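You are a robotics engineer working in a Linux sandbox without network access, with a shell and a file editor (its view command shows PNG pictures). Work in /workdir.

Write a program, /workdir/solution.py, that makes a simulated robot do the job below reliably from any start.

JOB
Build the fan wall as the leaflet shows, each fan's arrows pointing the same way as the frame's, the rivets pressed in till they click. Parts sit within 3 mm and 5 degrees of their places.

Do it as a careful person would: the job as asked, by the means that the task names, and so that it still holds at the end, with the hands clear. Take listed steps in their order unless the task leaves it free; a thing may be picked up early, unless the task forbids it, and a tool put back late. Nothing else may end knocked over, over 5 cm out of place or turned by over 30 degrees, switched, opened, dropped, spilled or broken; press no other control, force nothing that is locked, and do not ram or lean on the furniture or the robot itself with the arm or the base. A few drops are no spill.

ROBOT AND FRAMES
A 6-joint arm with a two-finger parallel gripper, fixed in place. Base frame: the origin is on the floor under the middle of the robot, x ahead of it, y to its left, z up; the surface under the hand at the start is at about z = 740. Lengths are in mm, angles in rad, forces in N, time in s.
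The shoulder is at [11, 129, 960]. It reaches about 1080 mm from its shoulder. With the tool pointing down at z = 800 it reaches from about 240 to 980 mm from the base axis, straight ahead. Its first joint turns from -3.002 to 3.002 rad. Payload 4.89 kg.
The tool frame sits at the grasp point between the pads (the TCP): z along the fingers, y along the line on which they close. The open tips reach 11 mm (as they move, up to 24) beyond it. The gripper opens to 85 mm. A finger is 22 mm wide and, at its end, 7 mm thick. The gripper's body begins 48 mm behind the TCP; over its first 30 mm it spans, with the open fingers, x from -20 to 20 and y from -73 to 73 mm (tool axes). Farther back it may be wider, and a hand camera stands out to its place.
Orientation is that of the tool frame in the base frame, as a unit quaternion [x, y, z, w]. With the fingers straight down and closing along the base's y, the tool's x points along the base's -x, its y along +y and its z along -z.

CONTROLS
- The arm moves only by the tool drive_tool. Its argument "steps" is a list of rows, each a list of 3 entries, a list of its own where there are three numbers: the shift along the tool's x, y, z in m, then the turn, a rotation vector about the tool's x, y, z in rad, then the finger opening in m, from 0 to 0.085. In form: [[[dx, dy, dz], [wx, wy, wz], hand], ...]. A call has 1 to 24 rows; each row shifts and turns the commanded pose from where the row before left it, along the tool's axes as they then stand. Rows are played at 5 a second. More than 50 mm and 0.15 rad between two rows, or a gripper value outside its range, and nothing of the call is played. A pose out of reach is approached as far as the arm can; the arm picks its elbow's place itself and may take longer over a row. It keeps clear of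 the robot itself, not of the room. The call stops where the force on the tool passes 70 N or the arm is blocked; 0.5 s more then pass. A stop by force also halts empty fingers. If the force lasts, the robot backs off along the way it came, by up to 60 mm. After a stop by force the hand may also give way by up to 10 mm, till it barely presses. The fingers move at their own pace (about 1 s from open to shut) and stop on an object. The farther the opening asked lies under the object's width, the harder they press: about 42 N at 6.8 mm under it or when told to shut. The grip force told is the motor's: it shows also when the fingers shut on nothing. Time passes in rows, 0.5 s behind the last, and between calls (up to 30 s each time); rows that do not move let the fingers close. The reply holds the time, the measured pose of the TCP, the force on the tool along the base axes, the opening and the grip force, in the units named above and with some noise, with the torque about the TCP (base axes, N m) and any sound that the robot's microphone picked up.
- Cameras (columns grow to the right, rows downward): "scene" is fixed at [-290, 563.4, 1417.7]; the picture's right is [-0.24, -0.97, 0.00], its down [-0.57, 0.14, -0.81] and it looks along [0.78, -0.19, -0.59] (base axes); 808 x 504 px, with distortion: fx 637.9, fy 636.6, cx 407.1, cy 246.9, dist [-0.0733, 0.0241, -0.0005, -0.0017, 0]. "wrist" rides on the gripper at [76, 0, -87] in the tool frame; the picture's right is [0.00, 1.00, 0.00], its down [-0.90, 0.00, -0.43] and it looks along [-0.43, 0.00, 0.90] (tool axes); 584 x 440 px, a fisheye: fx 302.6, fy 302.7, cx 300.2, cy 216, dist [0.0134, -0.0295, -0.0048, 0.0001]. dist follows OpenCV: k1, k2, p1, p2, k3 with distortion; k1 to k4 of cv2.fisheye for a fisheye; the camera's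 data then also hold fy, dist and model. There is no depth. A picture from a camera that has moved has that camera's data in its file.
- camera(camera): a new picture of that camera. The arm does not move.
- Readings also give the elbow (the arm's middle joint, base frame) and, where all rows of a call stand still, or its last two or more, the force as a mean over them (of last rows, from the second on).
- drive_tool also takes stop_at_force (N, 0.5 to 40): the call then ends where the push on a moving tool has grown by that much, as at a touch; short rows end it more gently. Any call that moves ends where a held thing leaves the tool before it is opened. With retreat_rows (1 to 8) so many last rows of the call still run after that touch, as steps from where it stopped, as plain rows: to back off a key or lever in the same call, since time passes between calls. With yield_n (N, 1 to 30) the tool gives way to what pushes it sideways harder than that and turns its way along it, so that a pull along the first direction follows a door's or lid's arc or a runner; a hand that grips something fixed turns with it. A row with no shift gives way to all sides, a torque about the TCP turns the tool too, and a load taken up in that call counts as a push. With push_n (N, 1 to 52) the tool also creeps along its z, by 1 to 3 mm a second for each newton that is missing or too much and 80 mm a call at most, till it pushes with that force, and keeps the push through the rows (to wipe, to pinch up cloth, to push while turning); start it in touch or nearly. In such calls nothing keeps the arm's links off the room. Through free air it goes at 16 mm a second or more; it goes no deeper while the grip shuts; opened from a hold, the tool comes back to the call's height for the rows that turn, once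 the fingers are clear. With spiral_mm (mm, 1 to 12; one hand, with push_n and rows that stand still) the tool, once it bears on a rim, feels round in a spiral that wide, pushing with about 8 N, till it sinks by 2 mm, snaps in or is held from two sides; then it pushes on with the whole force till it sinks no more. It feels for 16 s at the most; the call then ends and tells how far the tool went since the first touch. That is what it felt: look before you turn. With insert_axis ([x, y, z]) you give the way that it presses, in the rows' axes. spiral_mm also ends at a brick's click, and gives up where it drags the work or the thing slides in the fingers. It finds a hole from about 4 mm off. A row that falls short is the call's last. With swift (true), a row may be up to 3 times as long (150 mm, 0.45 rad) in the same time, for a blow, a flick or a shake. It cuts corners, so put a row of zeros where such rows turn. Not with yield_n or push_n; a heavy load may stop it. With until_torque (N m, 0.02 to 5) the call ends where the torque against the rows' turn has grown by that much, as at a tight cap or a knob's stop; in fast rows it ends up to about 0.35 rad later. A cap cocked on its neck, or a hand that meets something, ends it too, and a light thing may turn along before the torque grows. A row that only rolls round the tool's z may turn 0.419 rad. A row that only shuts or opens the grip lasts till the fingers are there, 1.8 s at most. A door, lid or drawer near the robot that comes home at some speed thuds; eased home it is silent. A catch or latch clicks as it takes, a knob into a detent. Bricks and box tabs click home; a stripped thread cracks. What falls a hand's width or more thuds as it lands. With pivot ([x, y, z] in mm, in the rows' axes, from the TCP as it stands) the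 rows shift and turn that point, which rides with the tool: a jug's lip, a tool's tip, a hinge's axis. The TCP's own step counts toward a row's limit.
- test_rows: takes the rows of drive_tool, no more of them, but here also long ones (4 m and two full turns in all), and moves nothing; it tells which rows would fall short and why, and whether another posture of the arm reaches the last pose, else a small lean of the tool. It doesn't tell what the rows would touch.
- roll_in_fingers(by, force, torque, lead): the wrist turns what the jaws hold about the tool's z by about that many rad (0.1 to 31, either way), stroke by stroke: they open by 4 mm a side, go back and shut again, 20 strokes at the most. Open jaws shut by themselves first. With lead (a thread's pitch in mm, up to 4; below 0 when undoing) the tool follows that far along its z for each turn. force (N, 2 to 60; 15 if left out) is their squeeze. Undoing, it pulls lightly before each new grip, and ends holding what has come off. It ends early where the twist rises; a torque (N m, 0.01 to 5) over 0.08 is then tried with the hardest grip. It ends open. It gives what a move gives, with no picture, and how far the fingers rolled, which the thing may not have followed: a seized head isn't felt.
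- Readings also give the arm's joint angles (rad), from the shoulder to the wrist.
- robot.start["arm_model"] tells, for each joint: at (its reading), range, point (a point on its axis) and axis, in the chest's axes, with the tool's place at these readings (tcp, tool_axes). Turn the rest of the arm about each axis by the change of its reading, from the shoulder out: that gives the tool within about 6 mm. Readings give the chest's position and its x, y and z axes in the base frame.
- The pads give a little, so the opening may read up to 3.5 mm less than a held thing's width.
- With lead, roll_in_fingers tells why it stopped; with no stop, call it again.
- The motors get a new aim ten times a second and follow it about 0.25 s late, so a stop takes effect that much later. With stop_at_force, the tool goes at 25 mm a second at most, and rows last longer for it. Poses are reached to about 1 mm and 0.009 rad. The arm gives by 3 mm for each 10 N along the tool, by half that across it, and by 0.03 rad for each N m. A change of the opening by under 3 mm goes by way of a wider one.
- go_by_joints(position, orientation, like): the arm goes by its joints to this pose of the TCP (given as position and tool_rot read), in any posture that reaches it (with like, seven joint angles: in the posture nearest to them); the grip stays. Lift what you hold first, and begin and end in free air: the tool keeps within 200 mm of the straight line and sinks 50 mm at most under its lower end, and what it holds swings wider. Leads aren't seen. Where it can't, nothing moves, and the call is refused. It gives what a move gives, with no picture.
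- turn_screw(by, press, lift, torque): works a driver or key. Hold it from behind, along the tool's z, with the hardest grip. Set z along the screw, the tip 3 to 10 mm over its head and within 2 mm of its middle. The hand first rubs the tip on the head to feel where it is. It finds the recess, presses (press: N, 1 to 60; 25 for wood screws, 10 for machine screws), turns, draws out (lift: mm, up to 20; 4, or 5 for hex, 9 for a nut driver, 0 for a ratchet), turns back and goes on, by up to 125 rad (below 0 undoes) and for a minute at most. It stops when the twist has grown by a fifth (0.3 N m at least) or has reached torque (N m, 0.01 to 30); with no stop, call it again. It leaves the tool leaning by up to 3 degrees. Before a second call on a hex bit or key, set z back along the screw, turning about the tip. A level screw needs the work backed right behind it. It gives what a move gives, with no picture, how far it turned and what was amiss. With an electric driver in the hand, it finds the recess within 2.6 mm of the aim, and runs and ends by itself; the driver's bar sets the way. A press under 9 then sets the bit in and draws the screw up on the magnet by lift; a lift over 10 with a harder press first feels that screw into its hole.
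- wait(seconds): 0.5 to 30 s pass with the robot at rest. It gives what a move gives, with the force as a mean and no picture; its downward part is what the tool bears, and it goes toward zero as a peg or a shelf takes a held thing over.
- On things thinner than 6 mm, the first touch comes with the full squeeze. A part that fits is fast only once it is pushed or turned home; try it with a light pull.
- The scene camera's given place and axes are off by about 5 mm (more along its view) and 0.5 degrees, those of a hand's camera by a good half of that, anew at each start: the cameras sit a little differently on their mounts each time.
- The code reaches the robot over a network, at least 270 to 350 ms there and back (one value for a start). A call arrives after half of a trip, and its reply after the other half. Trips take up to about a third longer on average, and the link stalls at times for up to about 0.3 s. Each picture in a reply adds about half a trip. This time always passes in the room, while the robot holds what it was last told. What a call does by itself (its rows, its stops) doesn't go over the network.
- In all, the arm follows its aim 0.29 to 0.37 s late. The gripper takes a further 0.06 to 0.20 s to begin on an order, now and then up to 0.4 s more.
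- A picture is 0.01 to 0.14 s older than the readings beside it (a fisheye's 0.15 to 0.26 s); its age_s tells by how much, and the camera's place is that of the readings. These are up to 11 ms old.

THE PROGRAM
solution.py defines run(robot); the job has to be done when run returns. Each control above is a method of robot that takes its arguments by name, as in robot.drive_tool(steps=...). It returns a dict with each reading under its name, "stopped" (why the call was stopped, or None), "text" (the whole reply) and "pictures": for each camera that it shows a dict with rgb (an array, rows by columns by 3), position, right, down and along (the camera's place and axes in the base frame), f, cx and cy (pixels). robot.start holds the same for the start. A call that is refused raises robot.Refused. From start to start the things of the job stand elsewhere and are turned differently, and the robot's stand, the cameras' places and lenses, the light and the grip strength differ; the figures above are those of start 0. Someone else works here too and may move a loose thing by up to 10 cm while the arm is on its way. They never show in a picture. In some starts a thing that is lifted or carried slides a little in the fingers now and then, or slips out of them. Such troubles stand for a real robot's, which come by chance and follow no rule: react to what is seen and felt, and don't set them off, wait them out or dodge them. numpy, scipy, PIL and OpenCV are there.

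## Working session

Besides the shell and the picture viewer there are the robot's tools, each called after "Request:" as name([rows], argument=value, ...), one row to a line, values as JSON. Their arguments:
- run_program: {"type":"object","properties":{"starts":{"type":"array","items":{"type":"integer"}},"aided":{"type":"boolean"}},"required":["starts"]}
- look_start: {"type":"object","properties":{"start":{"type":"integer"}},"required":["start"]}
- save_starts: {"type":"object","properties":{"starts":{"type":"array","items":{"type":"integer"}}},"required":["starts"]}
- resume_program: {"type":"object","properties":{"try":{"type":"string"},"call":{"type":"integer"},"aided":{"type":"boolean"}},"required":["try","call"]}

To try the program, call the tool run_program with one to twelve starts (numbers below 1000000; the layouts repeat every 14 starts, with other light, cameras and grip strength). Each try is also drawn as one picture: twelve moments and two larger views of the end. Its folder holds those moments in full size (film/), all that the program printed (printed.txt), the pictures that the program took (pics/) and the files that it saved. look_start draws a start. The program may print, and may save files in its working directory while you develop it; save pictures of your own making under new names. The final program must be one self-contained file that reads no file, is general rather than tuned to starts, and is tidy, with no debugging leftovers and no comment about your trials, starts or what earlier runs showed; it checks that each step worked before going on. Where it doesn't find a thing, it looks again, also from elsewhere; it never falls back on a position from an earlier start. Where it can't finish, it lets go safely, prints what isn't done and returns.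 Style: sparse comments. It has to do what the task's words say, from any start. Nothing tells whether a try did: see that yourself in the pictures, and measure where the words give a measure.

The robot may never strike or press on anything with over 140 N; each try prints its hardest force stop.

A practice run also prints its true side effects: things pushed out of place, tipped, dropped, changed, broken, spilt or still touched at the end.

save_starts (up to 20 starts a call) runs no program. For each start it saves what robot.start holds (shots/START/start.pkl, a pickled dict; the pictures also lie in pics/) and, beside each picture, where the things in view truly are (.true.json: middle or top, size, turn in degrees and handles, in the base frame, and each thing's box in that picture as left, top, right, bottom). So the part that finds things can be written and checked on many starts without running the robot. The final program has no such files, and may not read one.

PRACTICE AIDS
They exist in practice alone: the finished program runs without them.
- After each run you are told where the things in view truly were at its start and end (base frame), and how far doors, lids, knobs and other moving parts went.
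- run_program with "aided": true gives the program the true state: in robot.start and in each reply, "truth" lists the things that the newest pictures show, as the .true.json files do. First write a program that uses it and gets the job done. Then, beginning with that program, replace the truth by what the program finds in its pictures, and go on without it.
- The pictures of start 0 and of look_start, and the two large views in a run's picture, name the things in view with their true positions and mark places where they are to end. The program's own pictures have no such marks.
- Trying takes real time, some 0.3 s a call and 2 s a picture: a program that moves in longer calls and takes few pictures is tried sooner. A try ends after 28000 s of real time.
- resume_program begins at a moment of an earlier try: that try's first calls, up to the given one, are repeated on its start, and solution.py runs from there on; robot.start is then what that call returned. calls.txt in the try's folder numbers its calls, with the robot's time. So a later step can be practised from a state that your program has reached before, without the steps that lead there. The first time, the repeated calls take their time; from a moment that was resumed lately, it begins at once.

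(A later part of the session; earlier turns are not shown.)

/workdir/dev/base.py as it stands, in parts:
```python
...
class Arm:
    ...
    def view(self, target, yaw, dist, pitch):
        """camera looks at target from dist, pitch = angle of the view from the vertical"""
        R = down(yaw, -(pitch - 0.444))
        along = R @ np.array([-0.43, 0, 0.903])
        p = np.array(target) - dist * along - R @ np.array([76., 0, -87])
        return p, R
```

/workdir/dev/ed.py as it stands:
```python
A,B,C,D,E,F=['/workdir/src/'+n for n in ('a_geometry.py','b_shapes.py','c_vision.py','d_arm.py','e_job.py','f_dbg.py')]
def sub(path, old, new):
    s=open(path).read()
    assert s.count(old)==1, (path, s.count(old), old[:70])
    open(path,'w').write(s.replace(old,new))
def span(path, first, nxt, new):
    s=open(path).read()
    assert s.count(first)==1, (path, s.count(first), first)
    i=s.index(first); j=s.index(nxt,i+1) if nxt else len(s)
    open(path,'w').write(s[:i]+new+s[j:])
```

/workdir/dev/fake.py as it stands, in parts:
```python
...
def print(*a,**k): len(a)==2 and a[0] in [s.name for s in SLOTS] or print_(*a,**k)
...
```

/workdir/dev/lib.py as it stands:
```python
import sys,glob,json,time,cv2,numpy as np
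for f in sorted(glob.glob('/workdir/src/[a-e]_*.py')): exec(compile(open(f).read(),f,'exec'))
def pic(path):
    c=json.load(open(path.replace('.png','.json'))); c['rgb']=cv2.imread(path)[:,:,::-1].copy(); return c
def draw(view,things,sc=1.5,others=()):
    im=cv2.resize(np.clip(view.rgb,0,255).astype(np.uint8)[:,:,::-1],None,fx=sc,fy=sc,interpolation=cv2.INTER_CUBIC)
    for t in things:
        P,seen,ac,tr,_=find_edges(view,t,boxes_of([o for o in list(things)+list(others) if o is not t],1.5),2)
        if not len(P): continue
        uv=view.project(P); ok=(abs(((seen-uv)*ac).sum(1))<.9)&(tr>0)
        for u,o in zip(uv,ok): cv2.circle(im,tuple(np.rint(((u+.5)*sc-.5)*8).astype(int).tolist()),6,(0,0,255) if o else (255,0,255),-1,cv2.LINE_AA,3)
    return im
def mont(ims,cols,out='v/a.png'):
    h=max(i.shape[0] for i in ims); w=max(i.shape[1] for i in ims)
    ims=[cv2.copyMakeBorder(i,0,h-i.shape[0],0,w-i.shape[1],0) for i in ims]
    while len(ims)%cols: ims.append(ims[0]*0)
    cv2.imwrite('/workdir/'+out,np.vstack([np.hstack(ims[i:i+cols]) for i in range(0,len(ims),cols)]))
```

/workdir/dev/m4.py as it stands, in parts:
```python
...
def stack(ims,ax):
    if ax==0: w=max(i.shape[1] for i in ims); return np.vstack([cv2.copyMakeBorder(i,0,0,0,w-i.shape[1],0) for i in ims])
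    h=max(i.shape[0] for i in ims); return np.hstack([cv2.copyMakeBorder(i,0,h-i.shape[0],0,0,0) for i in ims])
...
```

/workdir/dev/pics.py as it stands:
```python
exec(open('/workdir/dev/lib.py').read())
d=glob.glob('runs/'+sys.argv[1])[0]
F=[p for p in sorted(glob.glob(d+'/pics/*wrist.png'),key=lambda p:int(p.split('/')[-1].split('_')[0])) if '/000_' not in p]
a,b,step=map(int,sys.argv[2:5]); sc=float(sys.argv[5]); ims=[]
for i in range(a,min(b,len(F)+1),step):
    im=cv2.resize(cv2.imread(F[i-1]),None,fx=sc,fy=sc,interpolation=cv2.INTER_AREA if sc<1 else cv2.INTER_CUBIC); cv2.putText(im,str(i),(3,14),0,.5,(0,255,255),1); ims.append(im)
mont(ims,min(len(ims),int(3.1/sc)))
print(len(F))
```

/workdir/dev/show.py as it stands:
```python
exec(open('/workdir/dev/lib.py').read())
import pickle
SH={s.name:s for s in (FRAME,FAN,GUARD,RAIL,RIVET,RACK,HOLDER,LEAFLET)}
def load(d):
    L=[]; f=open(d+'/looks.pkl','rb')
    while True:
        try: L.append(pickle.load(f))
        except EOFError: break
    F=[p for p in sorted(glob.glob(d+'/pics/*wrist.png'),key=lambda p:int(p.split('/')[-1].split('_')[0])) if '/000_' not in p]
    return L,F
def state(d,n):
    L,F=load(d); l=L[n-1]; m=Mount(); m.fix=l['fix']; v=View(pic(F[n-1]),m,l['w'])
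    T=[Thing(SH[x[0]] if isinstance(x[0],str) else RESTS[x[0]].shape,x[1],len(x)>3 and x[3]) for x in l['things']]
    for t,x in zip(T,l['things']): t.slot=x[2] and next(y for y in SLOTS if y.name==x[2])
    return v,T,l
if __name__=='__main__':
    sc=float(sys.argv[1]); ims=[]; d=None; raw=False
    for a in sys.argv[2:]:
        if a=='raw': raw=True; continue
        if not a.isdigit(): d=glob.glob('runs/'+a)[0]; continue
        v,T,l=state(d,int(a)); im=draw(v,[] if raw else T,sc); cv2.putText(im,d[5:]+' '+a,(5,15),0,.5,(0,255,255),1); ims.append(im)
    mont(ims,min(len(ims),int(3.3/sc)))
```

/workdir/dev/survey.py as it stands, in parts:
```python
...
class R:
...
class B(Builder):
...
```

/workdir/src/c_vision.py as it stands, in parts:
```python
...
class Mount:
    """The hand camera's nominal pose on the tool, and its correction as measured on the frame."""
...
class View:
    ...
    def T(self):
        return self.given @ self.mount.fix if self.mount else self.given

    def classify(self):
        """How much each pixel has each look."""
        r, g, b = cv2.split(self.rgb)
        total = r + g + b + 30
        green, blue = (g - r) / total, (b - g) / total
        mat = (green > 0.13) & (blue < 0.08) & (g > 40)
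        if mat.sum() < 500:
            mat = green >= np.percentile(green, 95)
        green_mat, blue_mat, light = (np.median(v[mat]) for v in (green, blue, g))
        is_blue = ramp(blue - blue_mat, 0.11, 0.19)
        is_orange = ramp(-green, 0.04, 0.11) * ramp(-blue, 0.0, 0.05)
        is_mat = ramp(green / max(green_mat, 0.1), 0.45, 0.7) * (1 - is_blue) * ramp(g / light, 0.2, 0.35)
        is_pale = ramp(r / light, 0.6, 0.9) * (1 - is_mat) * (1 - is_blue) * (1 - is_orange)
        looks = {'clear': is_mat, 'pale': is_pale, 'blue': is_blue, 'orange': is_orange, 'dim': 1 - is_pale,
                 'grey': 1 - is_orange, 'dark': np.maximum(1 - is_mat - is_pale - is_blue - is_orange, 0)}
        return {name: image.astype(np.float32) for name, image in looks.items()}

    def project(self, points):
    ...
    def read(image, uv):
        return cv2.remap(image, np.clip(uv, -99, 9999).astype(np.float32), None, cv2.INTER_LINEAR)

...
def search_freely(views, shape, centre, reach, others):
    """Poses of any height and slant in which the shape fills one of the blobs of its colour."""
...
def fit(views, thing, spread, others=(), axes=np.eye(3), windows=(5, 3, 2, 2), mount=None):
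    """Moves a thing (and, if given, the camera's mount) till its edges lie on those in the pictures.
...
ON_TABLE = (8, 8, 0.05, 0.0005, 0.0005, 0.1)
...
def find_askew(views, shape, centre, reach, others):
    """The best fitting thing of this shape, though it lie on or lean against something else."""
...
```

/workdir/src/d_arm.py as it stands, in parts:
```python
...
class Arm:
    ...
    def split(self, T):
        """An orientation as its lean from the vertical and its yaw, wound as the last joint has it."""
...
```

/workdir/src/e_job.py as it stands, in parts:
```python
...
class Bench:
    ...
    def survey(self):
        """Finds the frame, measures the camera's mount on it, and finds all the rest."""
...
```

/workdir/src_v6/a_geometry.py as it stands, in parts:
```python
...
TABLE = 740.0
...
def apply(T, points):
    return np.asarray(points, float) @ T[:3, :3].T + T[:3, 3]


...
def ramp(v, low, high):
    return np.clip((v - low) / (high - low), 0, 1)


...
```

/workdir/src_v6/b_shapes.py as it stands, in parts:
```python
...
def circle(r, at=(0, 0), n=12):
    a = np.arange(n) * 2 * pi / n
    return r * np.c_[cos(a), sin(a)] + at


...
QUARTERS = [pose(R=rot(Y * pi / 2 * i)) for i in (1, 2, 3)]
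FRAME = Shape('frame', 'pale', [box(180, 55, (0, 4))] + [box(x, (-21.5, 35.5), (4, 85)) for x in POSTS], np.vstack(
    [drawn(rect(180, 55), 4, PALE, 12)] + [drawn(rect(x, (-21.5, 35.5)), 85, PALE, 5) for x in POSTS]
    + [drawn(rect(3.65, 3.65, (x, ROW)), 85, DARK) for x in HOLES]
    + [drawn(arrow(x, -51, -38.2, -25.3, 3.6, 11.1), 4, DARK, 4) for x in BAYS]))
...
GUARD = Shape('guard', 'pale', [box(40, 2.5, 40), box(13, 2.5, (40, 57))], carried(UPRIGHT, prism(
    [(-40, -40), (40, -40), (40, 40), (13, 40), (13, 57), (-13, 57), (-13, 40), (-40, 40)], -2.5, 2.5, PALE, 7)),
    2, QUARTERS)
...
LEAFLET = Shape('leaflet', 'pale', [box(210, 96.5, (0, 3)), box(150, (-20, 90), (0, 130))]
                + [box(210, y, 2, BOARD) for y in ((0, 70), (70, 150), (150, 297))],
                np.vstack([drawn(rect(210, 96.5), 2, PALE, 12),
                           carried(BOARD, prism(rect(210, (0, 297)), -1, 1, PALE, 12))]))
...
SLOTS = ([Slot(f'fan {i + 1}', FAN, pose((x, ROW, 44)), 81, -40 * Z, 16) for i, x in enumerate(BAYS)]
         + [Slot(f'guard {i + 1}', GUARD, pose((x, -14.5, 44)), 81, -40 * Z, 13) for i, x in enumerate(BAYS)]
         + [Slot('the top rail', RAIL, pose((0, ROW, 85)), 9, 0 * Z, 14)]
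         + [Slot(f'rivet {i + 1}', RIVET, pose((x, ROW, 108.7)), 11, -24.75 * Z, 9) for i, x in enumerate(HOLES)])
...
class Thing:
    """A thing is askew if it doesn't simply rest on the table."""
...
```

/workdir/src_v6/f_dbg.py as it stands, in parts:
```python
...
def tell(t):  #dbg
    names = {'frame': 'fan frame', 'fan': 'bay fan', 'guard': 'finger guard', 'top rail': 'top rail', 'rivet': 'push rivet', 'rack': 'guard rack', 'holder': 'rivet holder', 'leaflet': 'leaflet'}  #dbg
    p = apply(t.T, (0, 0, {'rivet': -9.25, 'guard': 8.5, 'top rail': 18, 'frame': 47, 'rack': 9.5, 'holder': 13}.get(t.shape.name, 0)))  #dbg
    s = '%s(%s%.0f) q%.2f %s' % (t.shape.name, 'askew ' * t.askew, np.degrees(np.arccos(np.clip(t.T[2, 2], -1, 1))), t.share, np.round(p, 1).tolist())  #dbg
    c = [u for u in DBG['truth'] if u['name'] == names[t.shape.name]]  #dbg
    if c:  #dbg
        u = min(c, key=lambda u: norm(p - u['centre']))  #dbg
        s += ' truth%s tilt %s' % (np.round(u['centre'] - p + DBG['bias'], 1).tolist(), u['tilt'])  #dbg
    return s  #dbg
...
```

View /workdir/v/a.png

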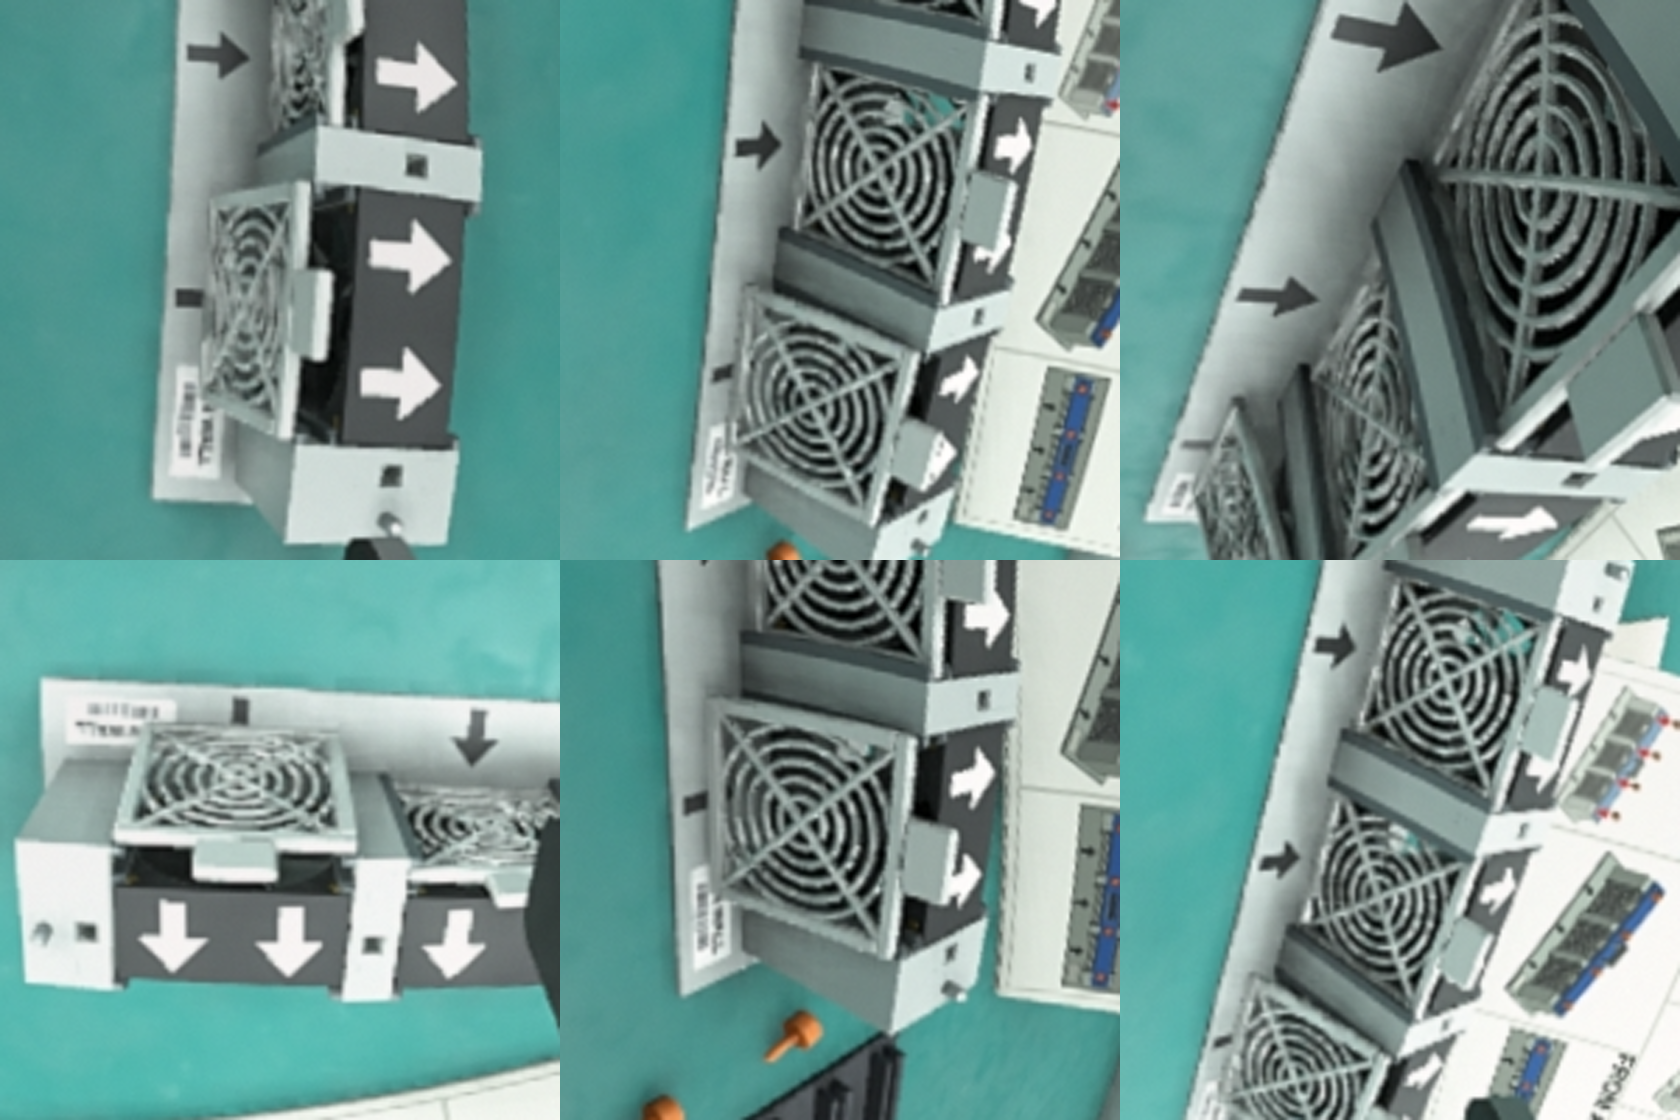

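```bash
cd /workdir && cat > dev/case.py <<'E'
# rebuilds a state (mount fix, things) for tries of the final build
import sys
_a=sys.argv[:]; sys.argv=['x']
exec(open('/workdir/dev/survey.py').read().split("for d in sorted(sum")[0]); sys.argv=_a
def wrist(d): return [p for p in sorted(glob.glob(d+'/pics/*wrist.png'),key=lambda p:int(p.split('/')[-1].split('_')[0])) if '/000_' not in p]
if __name__=='__main__':
  for d,probe in (('runs/028_start217',(51,52,53,54)),('runs/028_start219',None)):
    args=['stock']; b=B(R(d)); b.F=wrist(d); b.n=0; print(b.survey(), [(t.shape.name,t.T[:3,3].round()) for t in b.things])
    pickle.dump((b.mount.fix,[(t.shape.name,t.T) for t in b.things]),open('dev/state_%s.pkl'%d[-3:],'wb'))
E
python dev/case.py; python dev/pics.py 028_start219 36 72 1 0.5
```

```text
True [('leaflet', array([687., 721., 740.])), ('frame', array([453., 577., 740.])), ('top rail', array([267., 498., 740.])), ('fan', array([302., 864., 780.])), ('fan', array([283., 760., 780.])), ('fan', array([179., 736., 780.])), ('rack', array([706., 385., 740.])), ('guard', array([705., 385., 786.])), ('guard', array([675., 352., 786.])), ('guard', array([735., 419., 786.])), ('holder', array([592., 237., 740.])), ('rivet', array([567., 362., 749.])), ('rivet', array([791., 267., 749.])), ('rivet', array([516., 225., 748.])), ('rivet', array([624., 428., 749.]))]
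True [('leaflet', array([688., 728., 740.])), ('frame', array([523., 479., 741.])), ('top rail', array([414., 394., 740.])), ('fan', array([397., 842., 780.])), ('fan', array([395., 676., 780.])), ('fan', array([251., 674., 780.])), ('rack', array([761., 294., 740.])), ('guard', array([761., 294., 786.])), ('guard', array([794., 325., 786.])), ('guard', array([728., 263., 786.])), ('holder', array([662., 166., 740.])), ('rivet', array([894., 475., 749.])), ('rivet', array([695., 435., 749.])), ('rivet', array([647., 278., 748.])), ('rivet', array([656.,  83., 748.]))]
239
```

View /workdir/v/a.png

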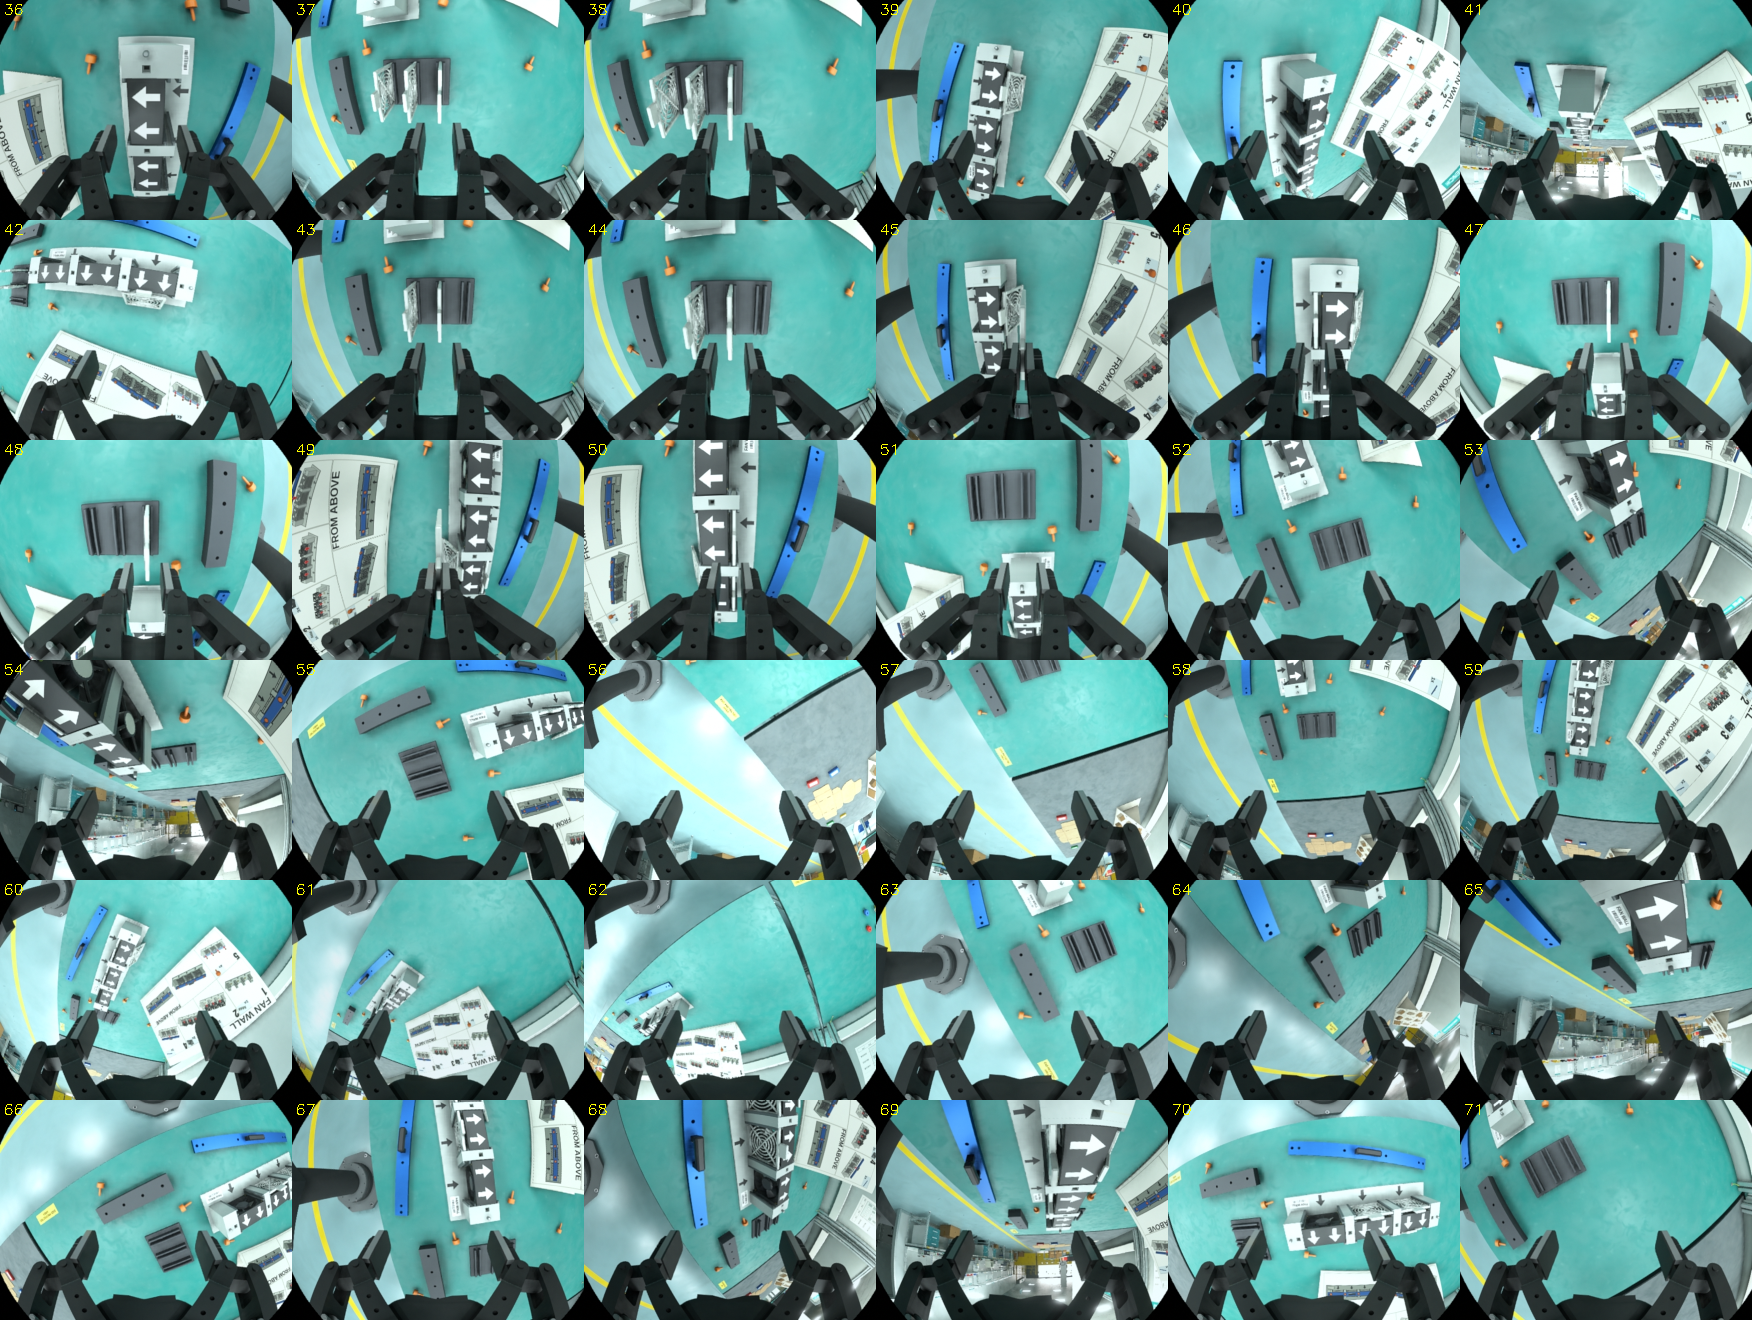

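```bash
cd /workdir && cat > dev/gcase.py <<'E'
import sys,pickle
exec(open('/workdir/dev/show.py').read().split("if __name__")[0])
def wrist(d): return [p for p in sorted(glob.glob(d+'/pics/*wrist.png'),key=lambda p:int(p.split('/')[-1].split('_')[0])) if '/000_' not in p]
def setup(n,ids,guards):
    d='runs/028_start%d'%n; fix,T=pickle.load(open('dev/state_%d.pkl'%n,'rb')); m=Mount(); m.fix=fix
    F=wrist(d); V=[View(pic(F[i-1]),m,85) for i in ids]
    things=[Thing(SH[a],b) for a,b in T if a not in('fan','guard')]; fr=next(t for t in things if t.shape is FRAME)
    fit(V,fr,ON_TABLE,[],windows=(6,4,2,2))
    for s in SLOTS[:3+guards]:
        t=Thing(s.shape,fr.T@s.T); t.slot=s; things.append(t)
    return V,things,fr
E
python - <<'E'
exec(open('/workdir/dev/gcase.py').read())
ims=[]
for n,ids in ((217,(37,38,52,53)),(219,(68,70))):
    V,T,fr=setup(n,ids,2); print(fr.share)
    g=T[-1]; s=np.arange(-45,60.01,.25); X_,Z_=np.meshgrid(np.arange(-50,50.01,.25),s[::-1])
    for v in V[:3] if n==217 else V[:1]:
        P=apply(g.T,np.stack([X_,0*X_,Z_],-1)); ims.append(np.clip(v.read(v.rgb,v.project(P))[:,:,::-1]*1.3,0,255).astype(np.uint8))
mont(ims,4)
E
```

```text
0.8291346073609267
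0.9041394335511983
```

View /workdir/v/a.png

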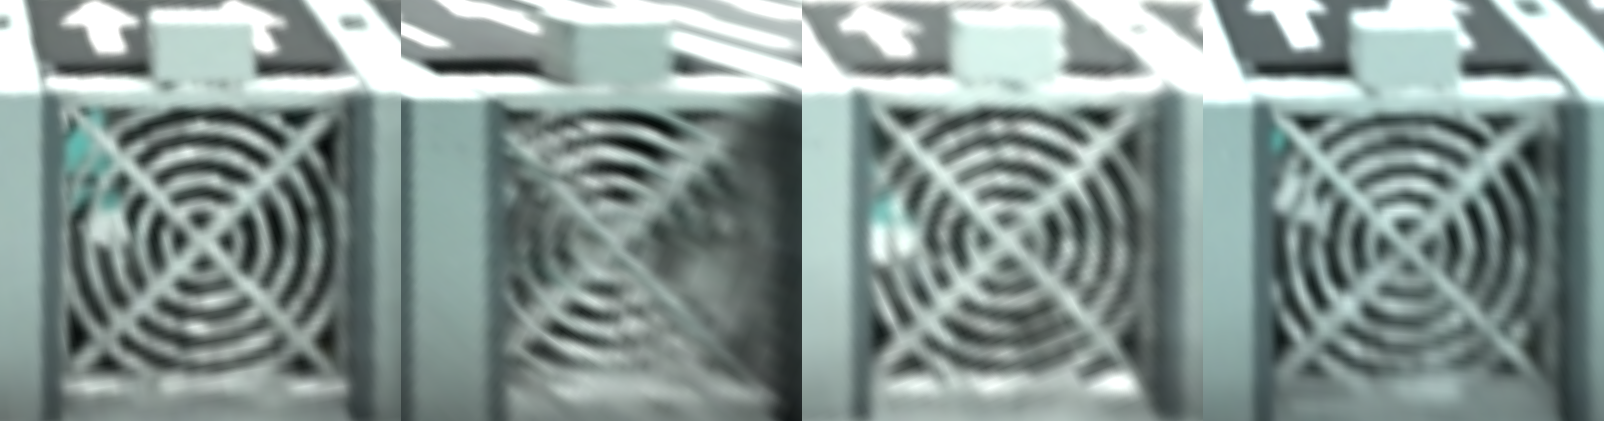

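```bash
cd /workdir && python - <<'E'
exec(open('/workdir/dev/gcase.py').read())
for n,ids in ((217,(37,38,52,53)),(219,(68,70))):
    V,T,fr=setup(n,ids,2); g=T[-1]
    for v in V[:3:2]:
        r=np.arange(0,42,.5); prof=[]
        for a0 in (0,90,180,270):
            a=deg(a0+np.arange(-28,29,4))[:,None]
            P=apply(g.T,np.stack([r*cos(a),0*a*r,r*sin(a)],-1)); prof.append(v.read(v.rgb,v.project(P))[...,0].mean(0))
        pk=[[r[i] for i in range(1,len(r)-1) if p[i]>p[i-1] and p[i]>=p[i+1]] for p in prof]
        print(n,np.round(norm(v.T[:3,3]-g.T[:3,3])),[np.array(p).tolist() for p in pk])
E
ls runs | grep -c start; python - <<'E'
# all earlier debug tries: guard slips and where they ended
import glob,re
for d in sorted(glob.glob('/workdir/runs/0[12]*_start*/log.txt')):
    L=open(d).read().split('\n')
    for i,l in enumerate(L):
        if l.startswith('!!') and ('left t' in l or 'guard has slipped' in l):
            slot=[x for x in L[:i] if x.startswith('==')][-1]
            if 'guard' in slot:
                look=[x for x in L[:i] if x.startswith('  look')][-1].split()[1]
                nxt=[x for x in L[i:] if x.startswith('  stock guard')][:1]
                k=next((j for j,x in enumerate(L[i:]) if x.startswith('  stock guard')),0)
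                print(d.split('/')[-2],slot,'look',look,'found after',sum(x.startswith('  look') for x in L[i:i+k]),nxt and nxt[0][8:110])
E
```

```text
217 328.0 [[2.0, 9.5, 16.0, 22.5, 29.0, 35.5, 40.0], [0.5, 9.0, 15.0, 22.0, 28.5], [8.5, 15.0, 21.5, 27.5, 34.0], [9.0, 15.5, 22.0, 28.5, 36.0]]
217 372.0 [[2.0, 9.5, 16.5, 23.0, 29.5, 36.5], [1.0, 9.0, 15.5, 22.0, 28.5], [8.0, 14.5, 21.0, 27.0, 31.5], [9.0, 15.0, 22.0, 28.5, 36.5]]
219 291.0 [[3.0, 9.5, 16.0, 22.5, 29.0, 36.0], [7.5, 14.0, 21.0, 27.5], [1.0, 8.0, 14.5, 21.5, 28.0, 34.0], [1.0, 10.0, 16.5, 23.5, 30.0, 37.0]]
111
012_start0 == guard 3 look 40 found after 4 guard(10) q0.10 [851.3, 125.5, 742.5] truth[-83.5, 98.0, 51.5] tilt 6
013_start4 == guard 1 look 26 found after 4 guard(10) q0.80 [738.9, 269.2, 742.5] truth[-0.7, -0.1, -0.4] tilt 90
015_start0 == guard 3 look 57 found after 3 guard(askew 90) q0.91 [472.3, 298.3, 752.8] truth[-0.4, 0.2, -0.7] tilt 90
015_start0 == guard 3 look 57 found after 3 guard(askew 90) q0.91 [472.3, 298.3, 752.8] truth[-0.4, 0.2, -0.7] tilt 90
015_start3 == guard 2 look 39 found after 4 guard(askew 88) q0.79 [776.8, 217.2, 755.8] truth[0.9, 0.2, 0.2] tilt 89
015_start3 == guard 2 look 54 found after 4 guard(0) q0.73 [809.2, 368.4, 794.5] truth[0.6, -0.0, -0.5] tilt 0
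015_start3 == guard 2 look 54 found after 4 guard(0) q0.73 [809.2, 368.4, 794.5] truth[0.6, -0.0, -0.5] tilt 0
018_start34 == guard 3 look 34 found after 4 guard(askew 82) q0.85 [565.9, 274.8, 749.8] truth[0.3, 0.1, 0.3] tilt 82
019_start40 == guard 2 look 30 found after 4 guard(askew 6) q0.63 [806.6, 309.1, 793.9] truth[-0.3, 1.0, 0.2] tilt 6
020_start47 == guard 1 look 26 found after 4 guard(0) q0.71 [759.5, 365.8, 794.5] truth[0.6, 0.3, -0.5] tilt 0
020_start47 == guard 1 look 26 found after 4 guard(0) q0.71 [759.5, 365.8, 794.5] truth[0.6, 0.3, -0.5] tilt 0
020_start47 == guard 1 look 32 found after 4 guard(askew 93) q0.69 [439.3, 610.5, 744.3] truth[-0.2, 0.7, 0.7] tilt 92
020_start47 == guard 2 look 45 found after 4 guard(askew 4) q0.76 [736.1, 330.5, 793.6] truth[0.0, 0.7, 0.4] tilt 4
020_start47 == guard 2 look 45 found after 4 guard(askew 4) q0.76 [736.1, 330.5, 793.6] truth[0.0, 0.7, 0.4] tilt 4
021_start7059 == guard 1 look 35 found after 4 guard(0) q0.65 [786.7, 325.9, 794.5] truth[0.4, 1.2, 0.5] tilt 2
021_start7059 == guard 1 look 41 found after 4 guard(90) q0.82 [768.7, 546.6, 742.5] truth[0.5, 0.5, -0.5] tilt 90
022_start2054 == guard 1 look 26 found after 74 guard(askew 16) q0.75 [613.1, 427.6, 789.5] truth[0.1, -0.6, 1.4] tilt 17
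026_start108 == guard 3 look 34 found after 4 guard(askew 0) q0.77 [788.9, 247.9, 793.4] truth[0.2, -0.1, 0.6] tilt 0
```

```bash
cd /workdir && cat > dev/grille.py <<'E'
GRILLE = np.array([[r * np.array([cos(a), 0, sin(a)]) for r in np.arange(5.65, 32, 3.25)] for a in np.arange(20) * pi / 10])

def centres_of_symmetry(view, count):
    red = cv2.resize(view.rgb[..., 0], None, fx=2, fy=2, interpolation=cv2.INTER_CUBIC)
    fine = red - cv2.GaussianBlur(red, (0, 0), 3.5)
    fine /= np.sqrt(cv2.GaussianBlur(fine ** 2, (0, 0), 5) + 16)
    n=28
    padded, (h, w) = np.pad(fine, n), fine.shape
    sectors = np.zeros((4, h, w), np.float32); cnt=np.zeros(4)
    for x, y in product(range(-n, n+1, 2), range(0, n+1, 2)):
        if 6 < np.hypot(x, y) <= n and (y or x > 0):
            k=int(np.arctan2(y, x) / pi * 4) % 4; cnt[k]+=1
            cv2.accumulateProduct(padded[n + y:n + y + h, n + x:n + x + w], padded[n - y:n - y + h, n - x:n - x + w], sectors[k])
    sectors/=cnt[:,None,None]
    return sectors
E
python - <<'E'
exec(open('/workdir/dev/gcase.py').read()); exec(open('/workdir/dev/grille.py').read())
ims=[]
for n,ids,G in ((217,(36,37,39),2),(219,(39,42,45),0)):
    V,T,fr=setup(n,ids,G)
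    for v in V:
        t0=time.time(); S=centres_of_symmetry(v,5); s=S.mean(0)-0.7*S.std(0); 
        im=np.clip(v.rgb[:,:,::-1],0,255).astype(np.uint8).copy(); out=[]
        for k in range(8):
            y,x=np.unravel_index(s.argmax(),s.shape); out.append(round(float(s[y,x]),2)); cv2.circle(s,(int(x),int(y)),24,-9,-1)
            cv2.circle(im,(x//2,y//2),5,(0,0,255),1); cv2.putText(im,str(k),(x//2+6,y//2),0,.45,(0,0,255),1)
        print(n,out,time.time()-t0); ims.append(im)
mont(ims,3)
E
```

```text
217 [0.57, 0.57, 0.56, 0.54, 0.54, 0.53, 0.53, 0.52] 0.23759031295776367
217 [0.75, 0.68, 0.67, 0.61, 0.58, 0.55, 0.54, 0.53] 0.18807244300842285
217 [0.52, 0.51, 0.49, 0.47, 0.44, 0.44, 0.43, 0.41] 0.17891287803649902
219 [0.52, 0.51, 0.51, 0.51, 0.51, 0.51, 0.51, 0.5] 0.15622329711914062
219 [0.51, 0.5, 0.5, 0.5, 0.47, 0.47, 0.47, 0.47] 0.1514277458190918
219 [0.57, 0.56, 0.52, 0.52, 0.51, 0.51, 0.51, 0.51] 0.1525285243988037
```

View /workdir/v/a.png

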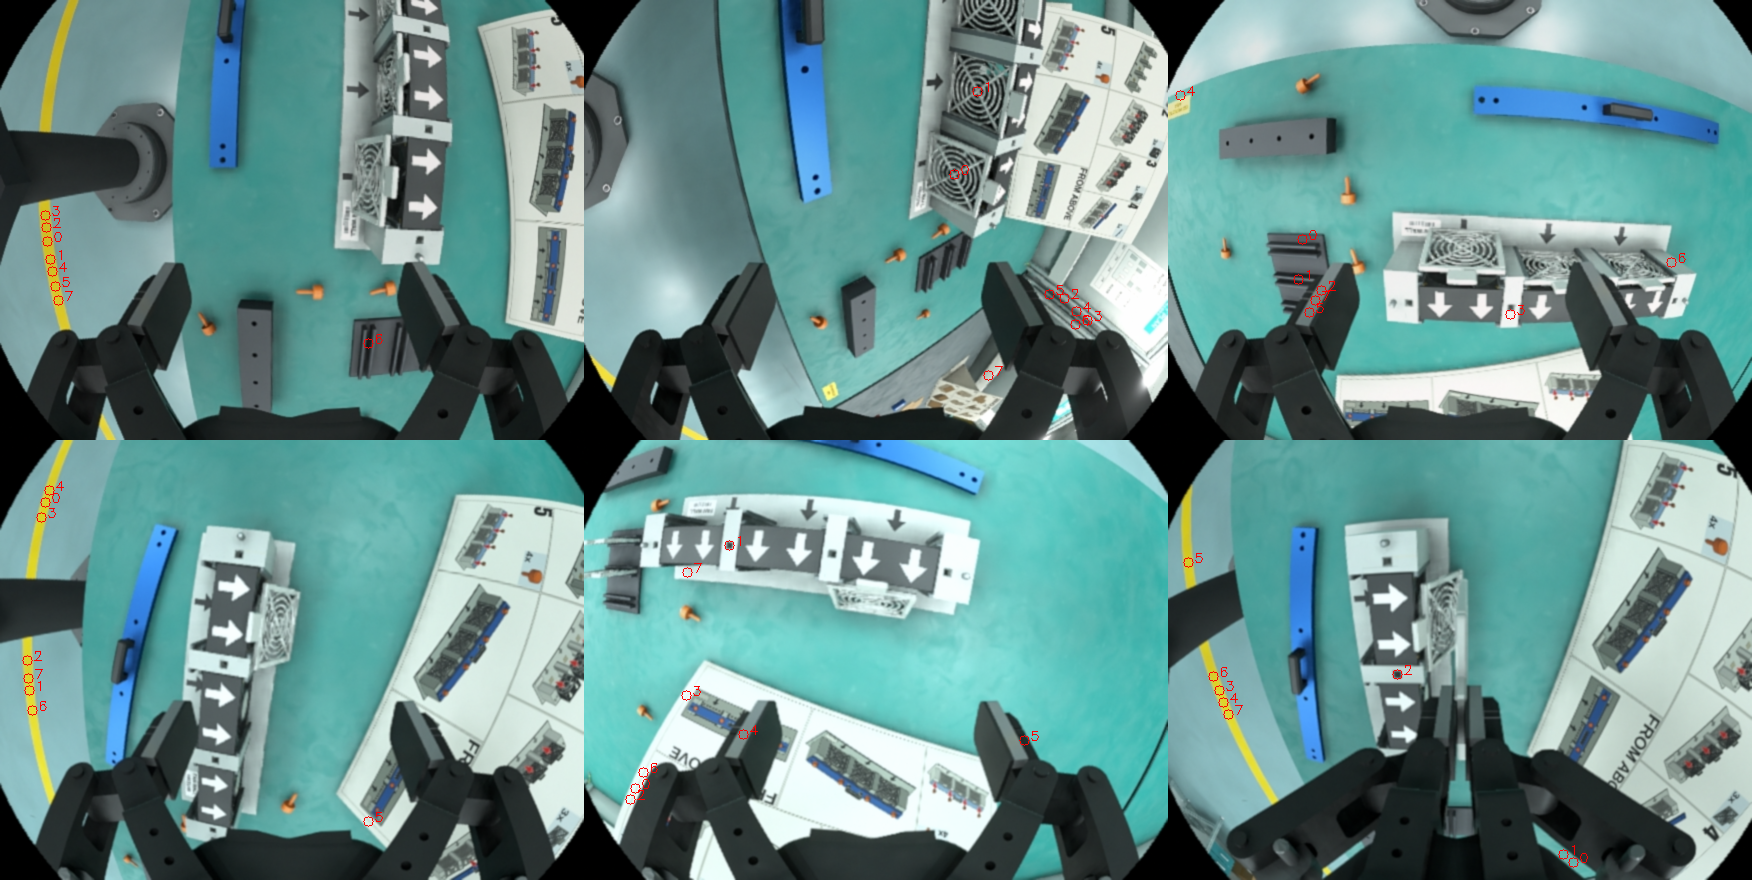

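```bash
cd /workdir && python - <<'E'
exec(open('/workdir/dev/gcase.py').read())
def busy(v):
    r=v.rgb[...,0]; k=np.ones((5,5),np.uint8); K=cv2.getStructuringElement(cv2.MORPH_ELLIPSE,(7,7))
    hi=cv2.morphologyEx(r,cv2.MORPH_CLOSE,K); lo=cv2.morphologyEx(r,cv2.MORPH_OPEN,K)
    b=ramp((hi-lo)/(hi+20),0.06,0.16).astype(np.float32)*cv2.morphologyEx(v.looks['pale'],cv2.MORPH_CLOSE,K)
    return b, cv2.morphologyEx(cv2.morphologyEx(b,cv2.MORPH_CLOSE,np.ones((3,3))),cv2.MORPH_OPEN,np.ones((7,7)))
ims=[]
for n,ids,G in ((217,(36,37,38,39),2),(219,(39,40,41,42),0)):
    V,T,fr=setup(n,ids,G)
    for v in V:
        a,b=busy(v); im=np.clip(v.rgb[:,:,::-1],0,255)*0.6; im[...,2]+=b*150; ims.append(cv2.resize(np.clip(im,0,255).astype(np.uint8),None,fx=.8,fy=.8))
mont(ims,4)
E
```

```text
(no output)
```

View /workdir/v/a.png

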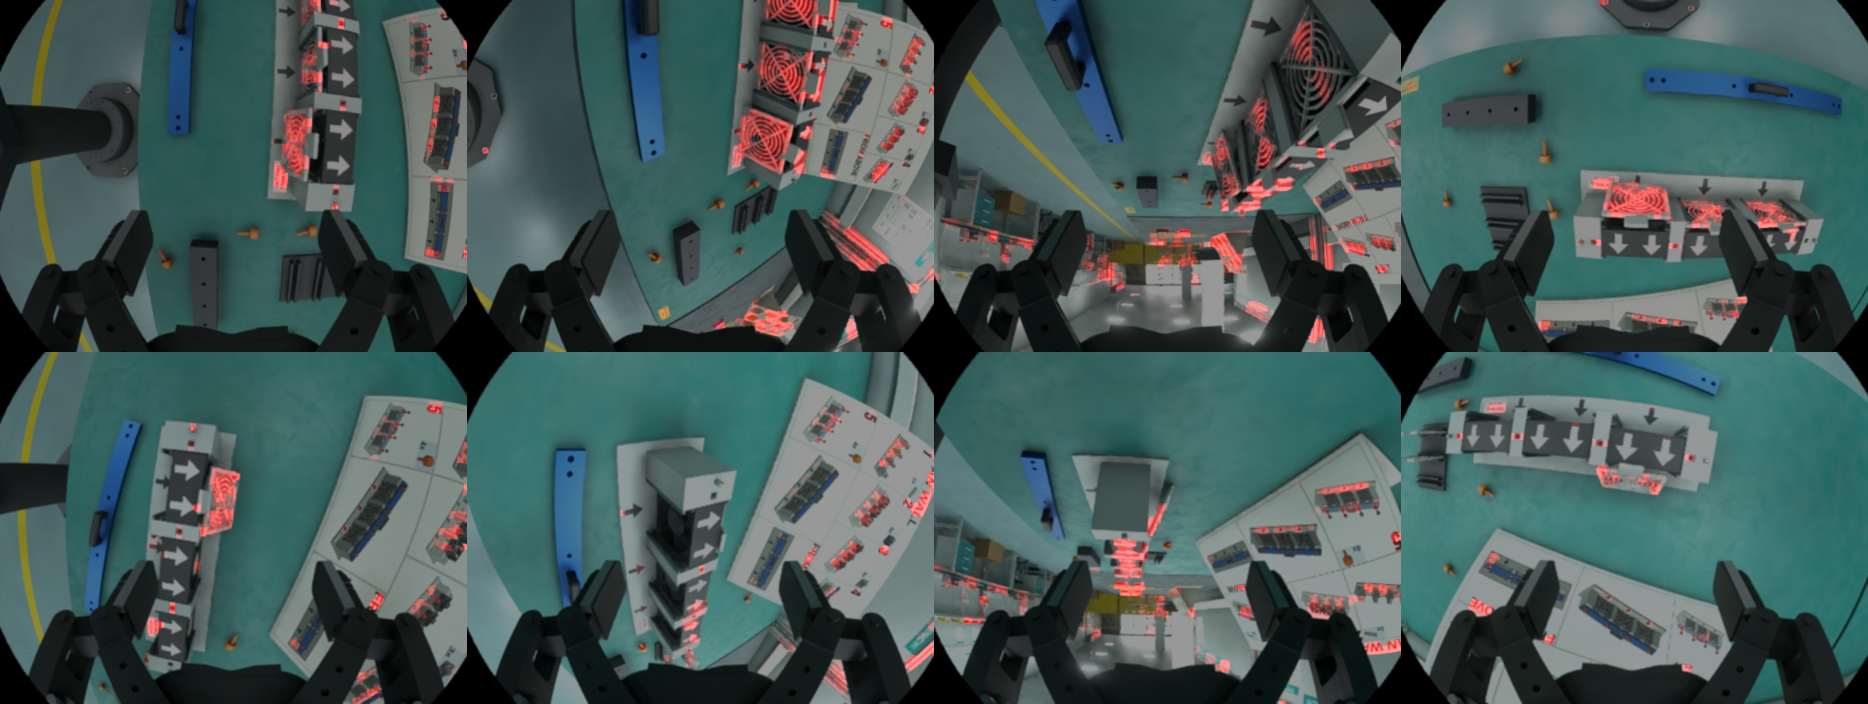

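```bash
cd /workdir && cat > dev/gset.py <<'E'
# cases: (name, views, known things, centre, true centre, true tilt)
exec(open('/workdir/dev/gcase.py').read())
def logged(run,n,count=4):
    d='runs/'+run; V=[]
    for i in range(n,n+count):
        v,T,l=state(d,i); V.append(v)
    L,_=load(d); U=[u for k in range(n,n+count) for u in L[k-1]['truth'] if u['name']=='finger guard']
    known=[apply(t.T,(0,0,8.5)) for t in T if t.shape is GUARD]
    U=[u for u in U if all(norm(k-u['centre'])>6 for k in known)]
    return run+':%d'%n,V,T,U and U[-1]
def cases():
    for ids in ((36,37,38,39),(47,48,49,50),(51,52,53,54)):
        V,T,fr=setup(217,ids,2); yield '217:%d'%ids[0],V,T,dict(centre=[500,487,792],tilt=8)
    for ids,g in (((39,40,41,42),0),):
        V,T,fr=setup(219,ids,g); yield '219:%d'%ids[0],V,T,dict(centre=[495,572,786],tilt=20)
    for a in (('022_start2054',27),('015_start0',58,3),('015_start3',40),('018_start34',35),('019_start40',31),('020_start47',33),('020_start47',46),('021_start7059',42),('026_start108',35)):
        try: yield logged(*a)
        except Exception as e: print('skip',a,repr(e))
def err(T,u): return norm(apply(T,(0,0,8.5))-u['centre'])
E
python - <<'E'
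exec(open('/workdir/dev/ed.py').read())
sub(C,"""        looks = {'clear': is_mat,""","""        spot = cv2.getStructuringElement(cv2.MORPH_ELLIPSE, (7, 7))
        high, low = cv2.morphologyEx(r, cv2.MORPH_CLOSE, spot), cv2.morphologyEx(r, cv2.MORPH_OPEN, spot)
        is_busy = ramp((high - low) / (high + 20), 0.06, 0.16) * cv2.morphologyEx(is_pale, cv2.MORPH_CLOSE, spot)
        is_busy = cv2.morphologyEx(cv2.dilate(is_busy, np.ones((3, 3))), cv2.MORPH_OPEN, np.ones((9, 9)))
        looks = {'busy': is_busy, 'clear': is_mat,""")
E
python - <<'E'
exec(open('/workdir/dev/gset.py').read())
for name,V,T,u in cases():
    if not u: print(name,'no truth'); continue
    c=np.array(u['centre'])*(1,1,0)+TABLE*Z+(30,-20,0); s=name+' tilt %s'%u['tilt']
    for look in ('pale','busy'):
        GUARD.look=LEAFLET.look=look; t0=time.time()
        P=search_freely(V,GUARD,c,260,T)
        e=[min(err(p@a,u) for a in [np.eye(4)]+QUARTERS) for p in P]
        f=find_askew(V,GUARD,c,260,T)
        s+=' | %s n%d best %.1f@%d'%(look,len(P),min(e+[999]),np.argmin(e+[999]))+(' e%.1f q%.2f s%.0f'%(err(f[0].T,u),f[0].share,f[0].support) if f else ' none')
    print(s,'%.0fs'%(time.time()-t0),flush=True)
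E
```

```text
217:36 tilt 8 | pale n21 best 40.0@13 e56.5 q0.32 s-74 | busy n27 best 1.2@12 e1.4 q0.52 s11 19s
217:47 tilt 8 | pale n23 best 40.4@21 e168.7 q0.39 s-13 | busy n27 best 2.4@21 e25.7 q0.36 s-76 19s
217:51 tilt 8 | pale n30 best 24.3@5 e402.0 q0.35 s-19 | busy n24 best 4.8@6 e25.9 q0.47 s-7 20s
219:39 tilt 20 | pale n25 best 3.6@2 e1.4 q0.73 s76 | busy n21 best 3.7@5 e220.2 q0.46 s-6 22s
022_start2054:27 tilt 17 | pale n25 best 42.6@0 e358.5 q0.38 s-24 | busy n18 best 5.9@9 e5.8 q0.38 s-27 22s
015_start0:58 tilt 90 | pale n19 best 4.5@7 e1.5 q0.93 s149 | busy n23 best 8.3@7 e241.2 q0.47 s-8 24s
015_start3:40 tilt 89 | pale n24 best 2.1@1 e0.6 q0.80 s165 | busy n18 best 5.0@13 e0.6 q0.75 s137 31s
018_start34:35 tilt 82 | pale n30 best 3.9@6 e0.9 q0.85 s199 | busy n24 best 4.1@8 e0.9 q0.85 s197 24s
019_start40:31 tilt 6 | pale n13 best 2.6@8 e2.0 q0.62 s45 | busy n18 best 42.8@15 e367.3 q0.90 s24 18s
020_start47:33 tilt 92 | pale n18 best 3.2@2 e1.1 q0.69 s94 | busy n17 best 5.9@5 e11.9 q0.38 s-61 21s
020_start47:46 tilt 4 | pale n21 best 4.7@11 e0.6 q0.76 s97 | busy n3 best 238.5@1 e259.3 q0.44 s-9 18s
021_start7059:42 tilt 90 | pale n15 best 10.8@4 e0.8 q0.82 s191 | busy n24 best 3.1@18 e0.8 q0.82 s193 20s
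026_start108:35 tilt 0 | pale n17 best 4.3@9 e1.1 q0.76 s97 | busy n7 best 302.5@0 e315.7 q0.45 s-5 19s
```

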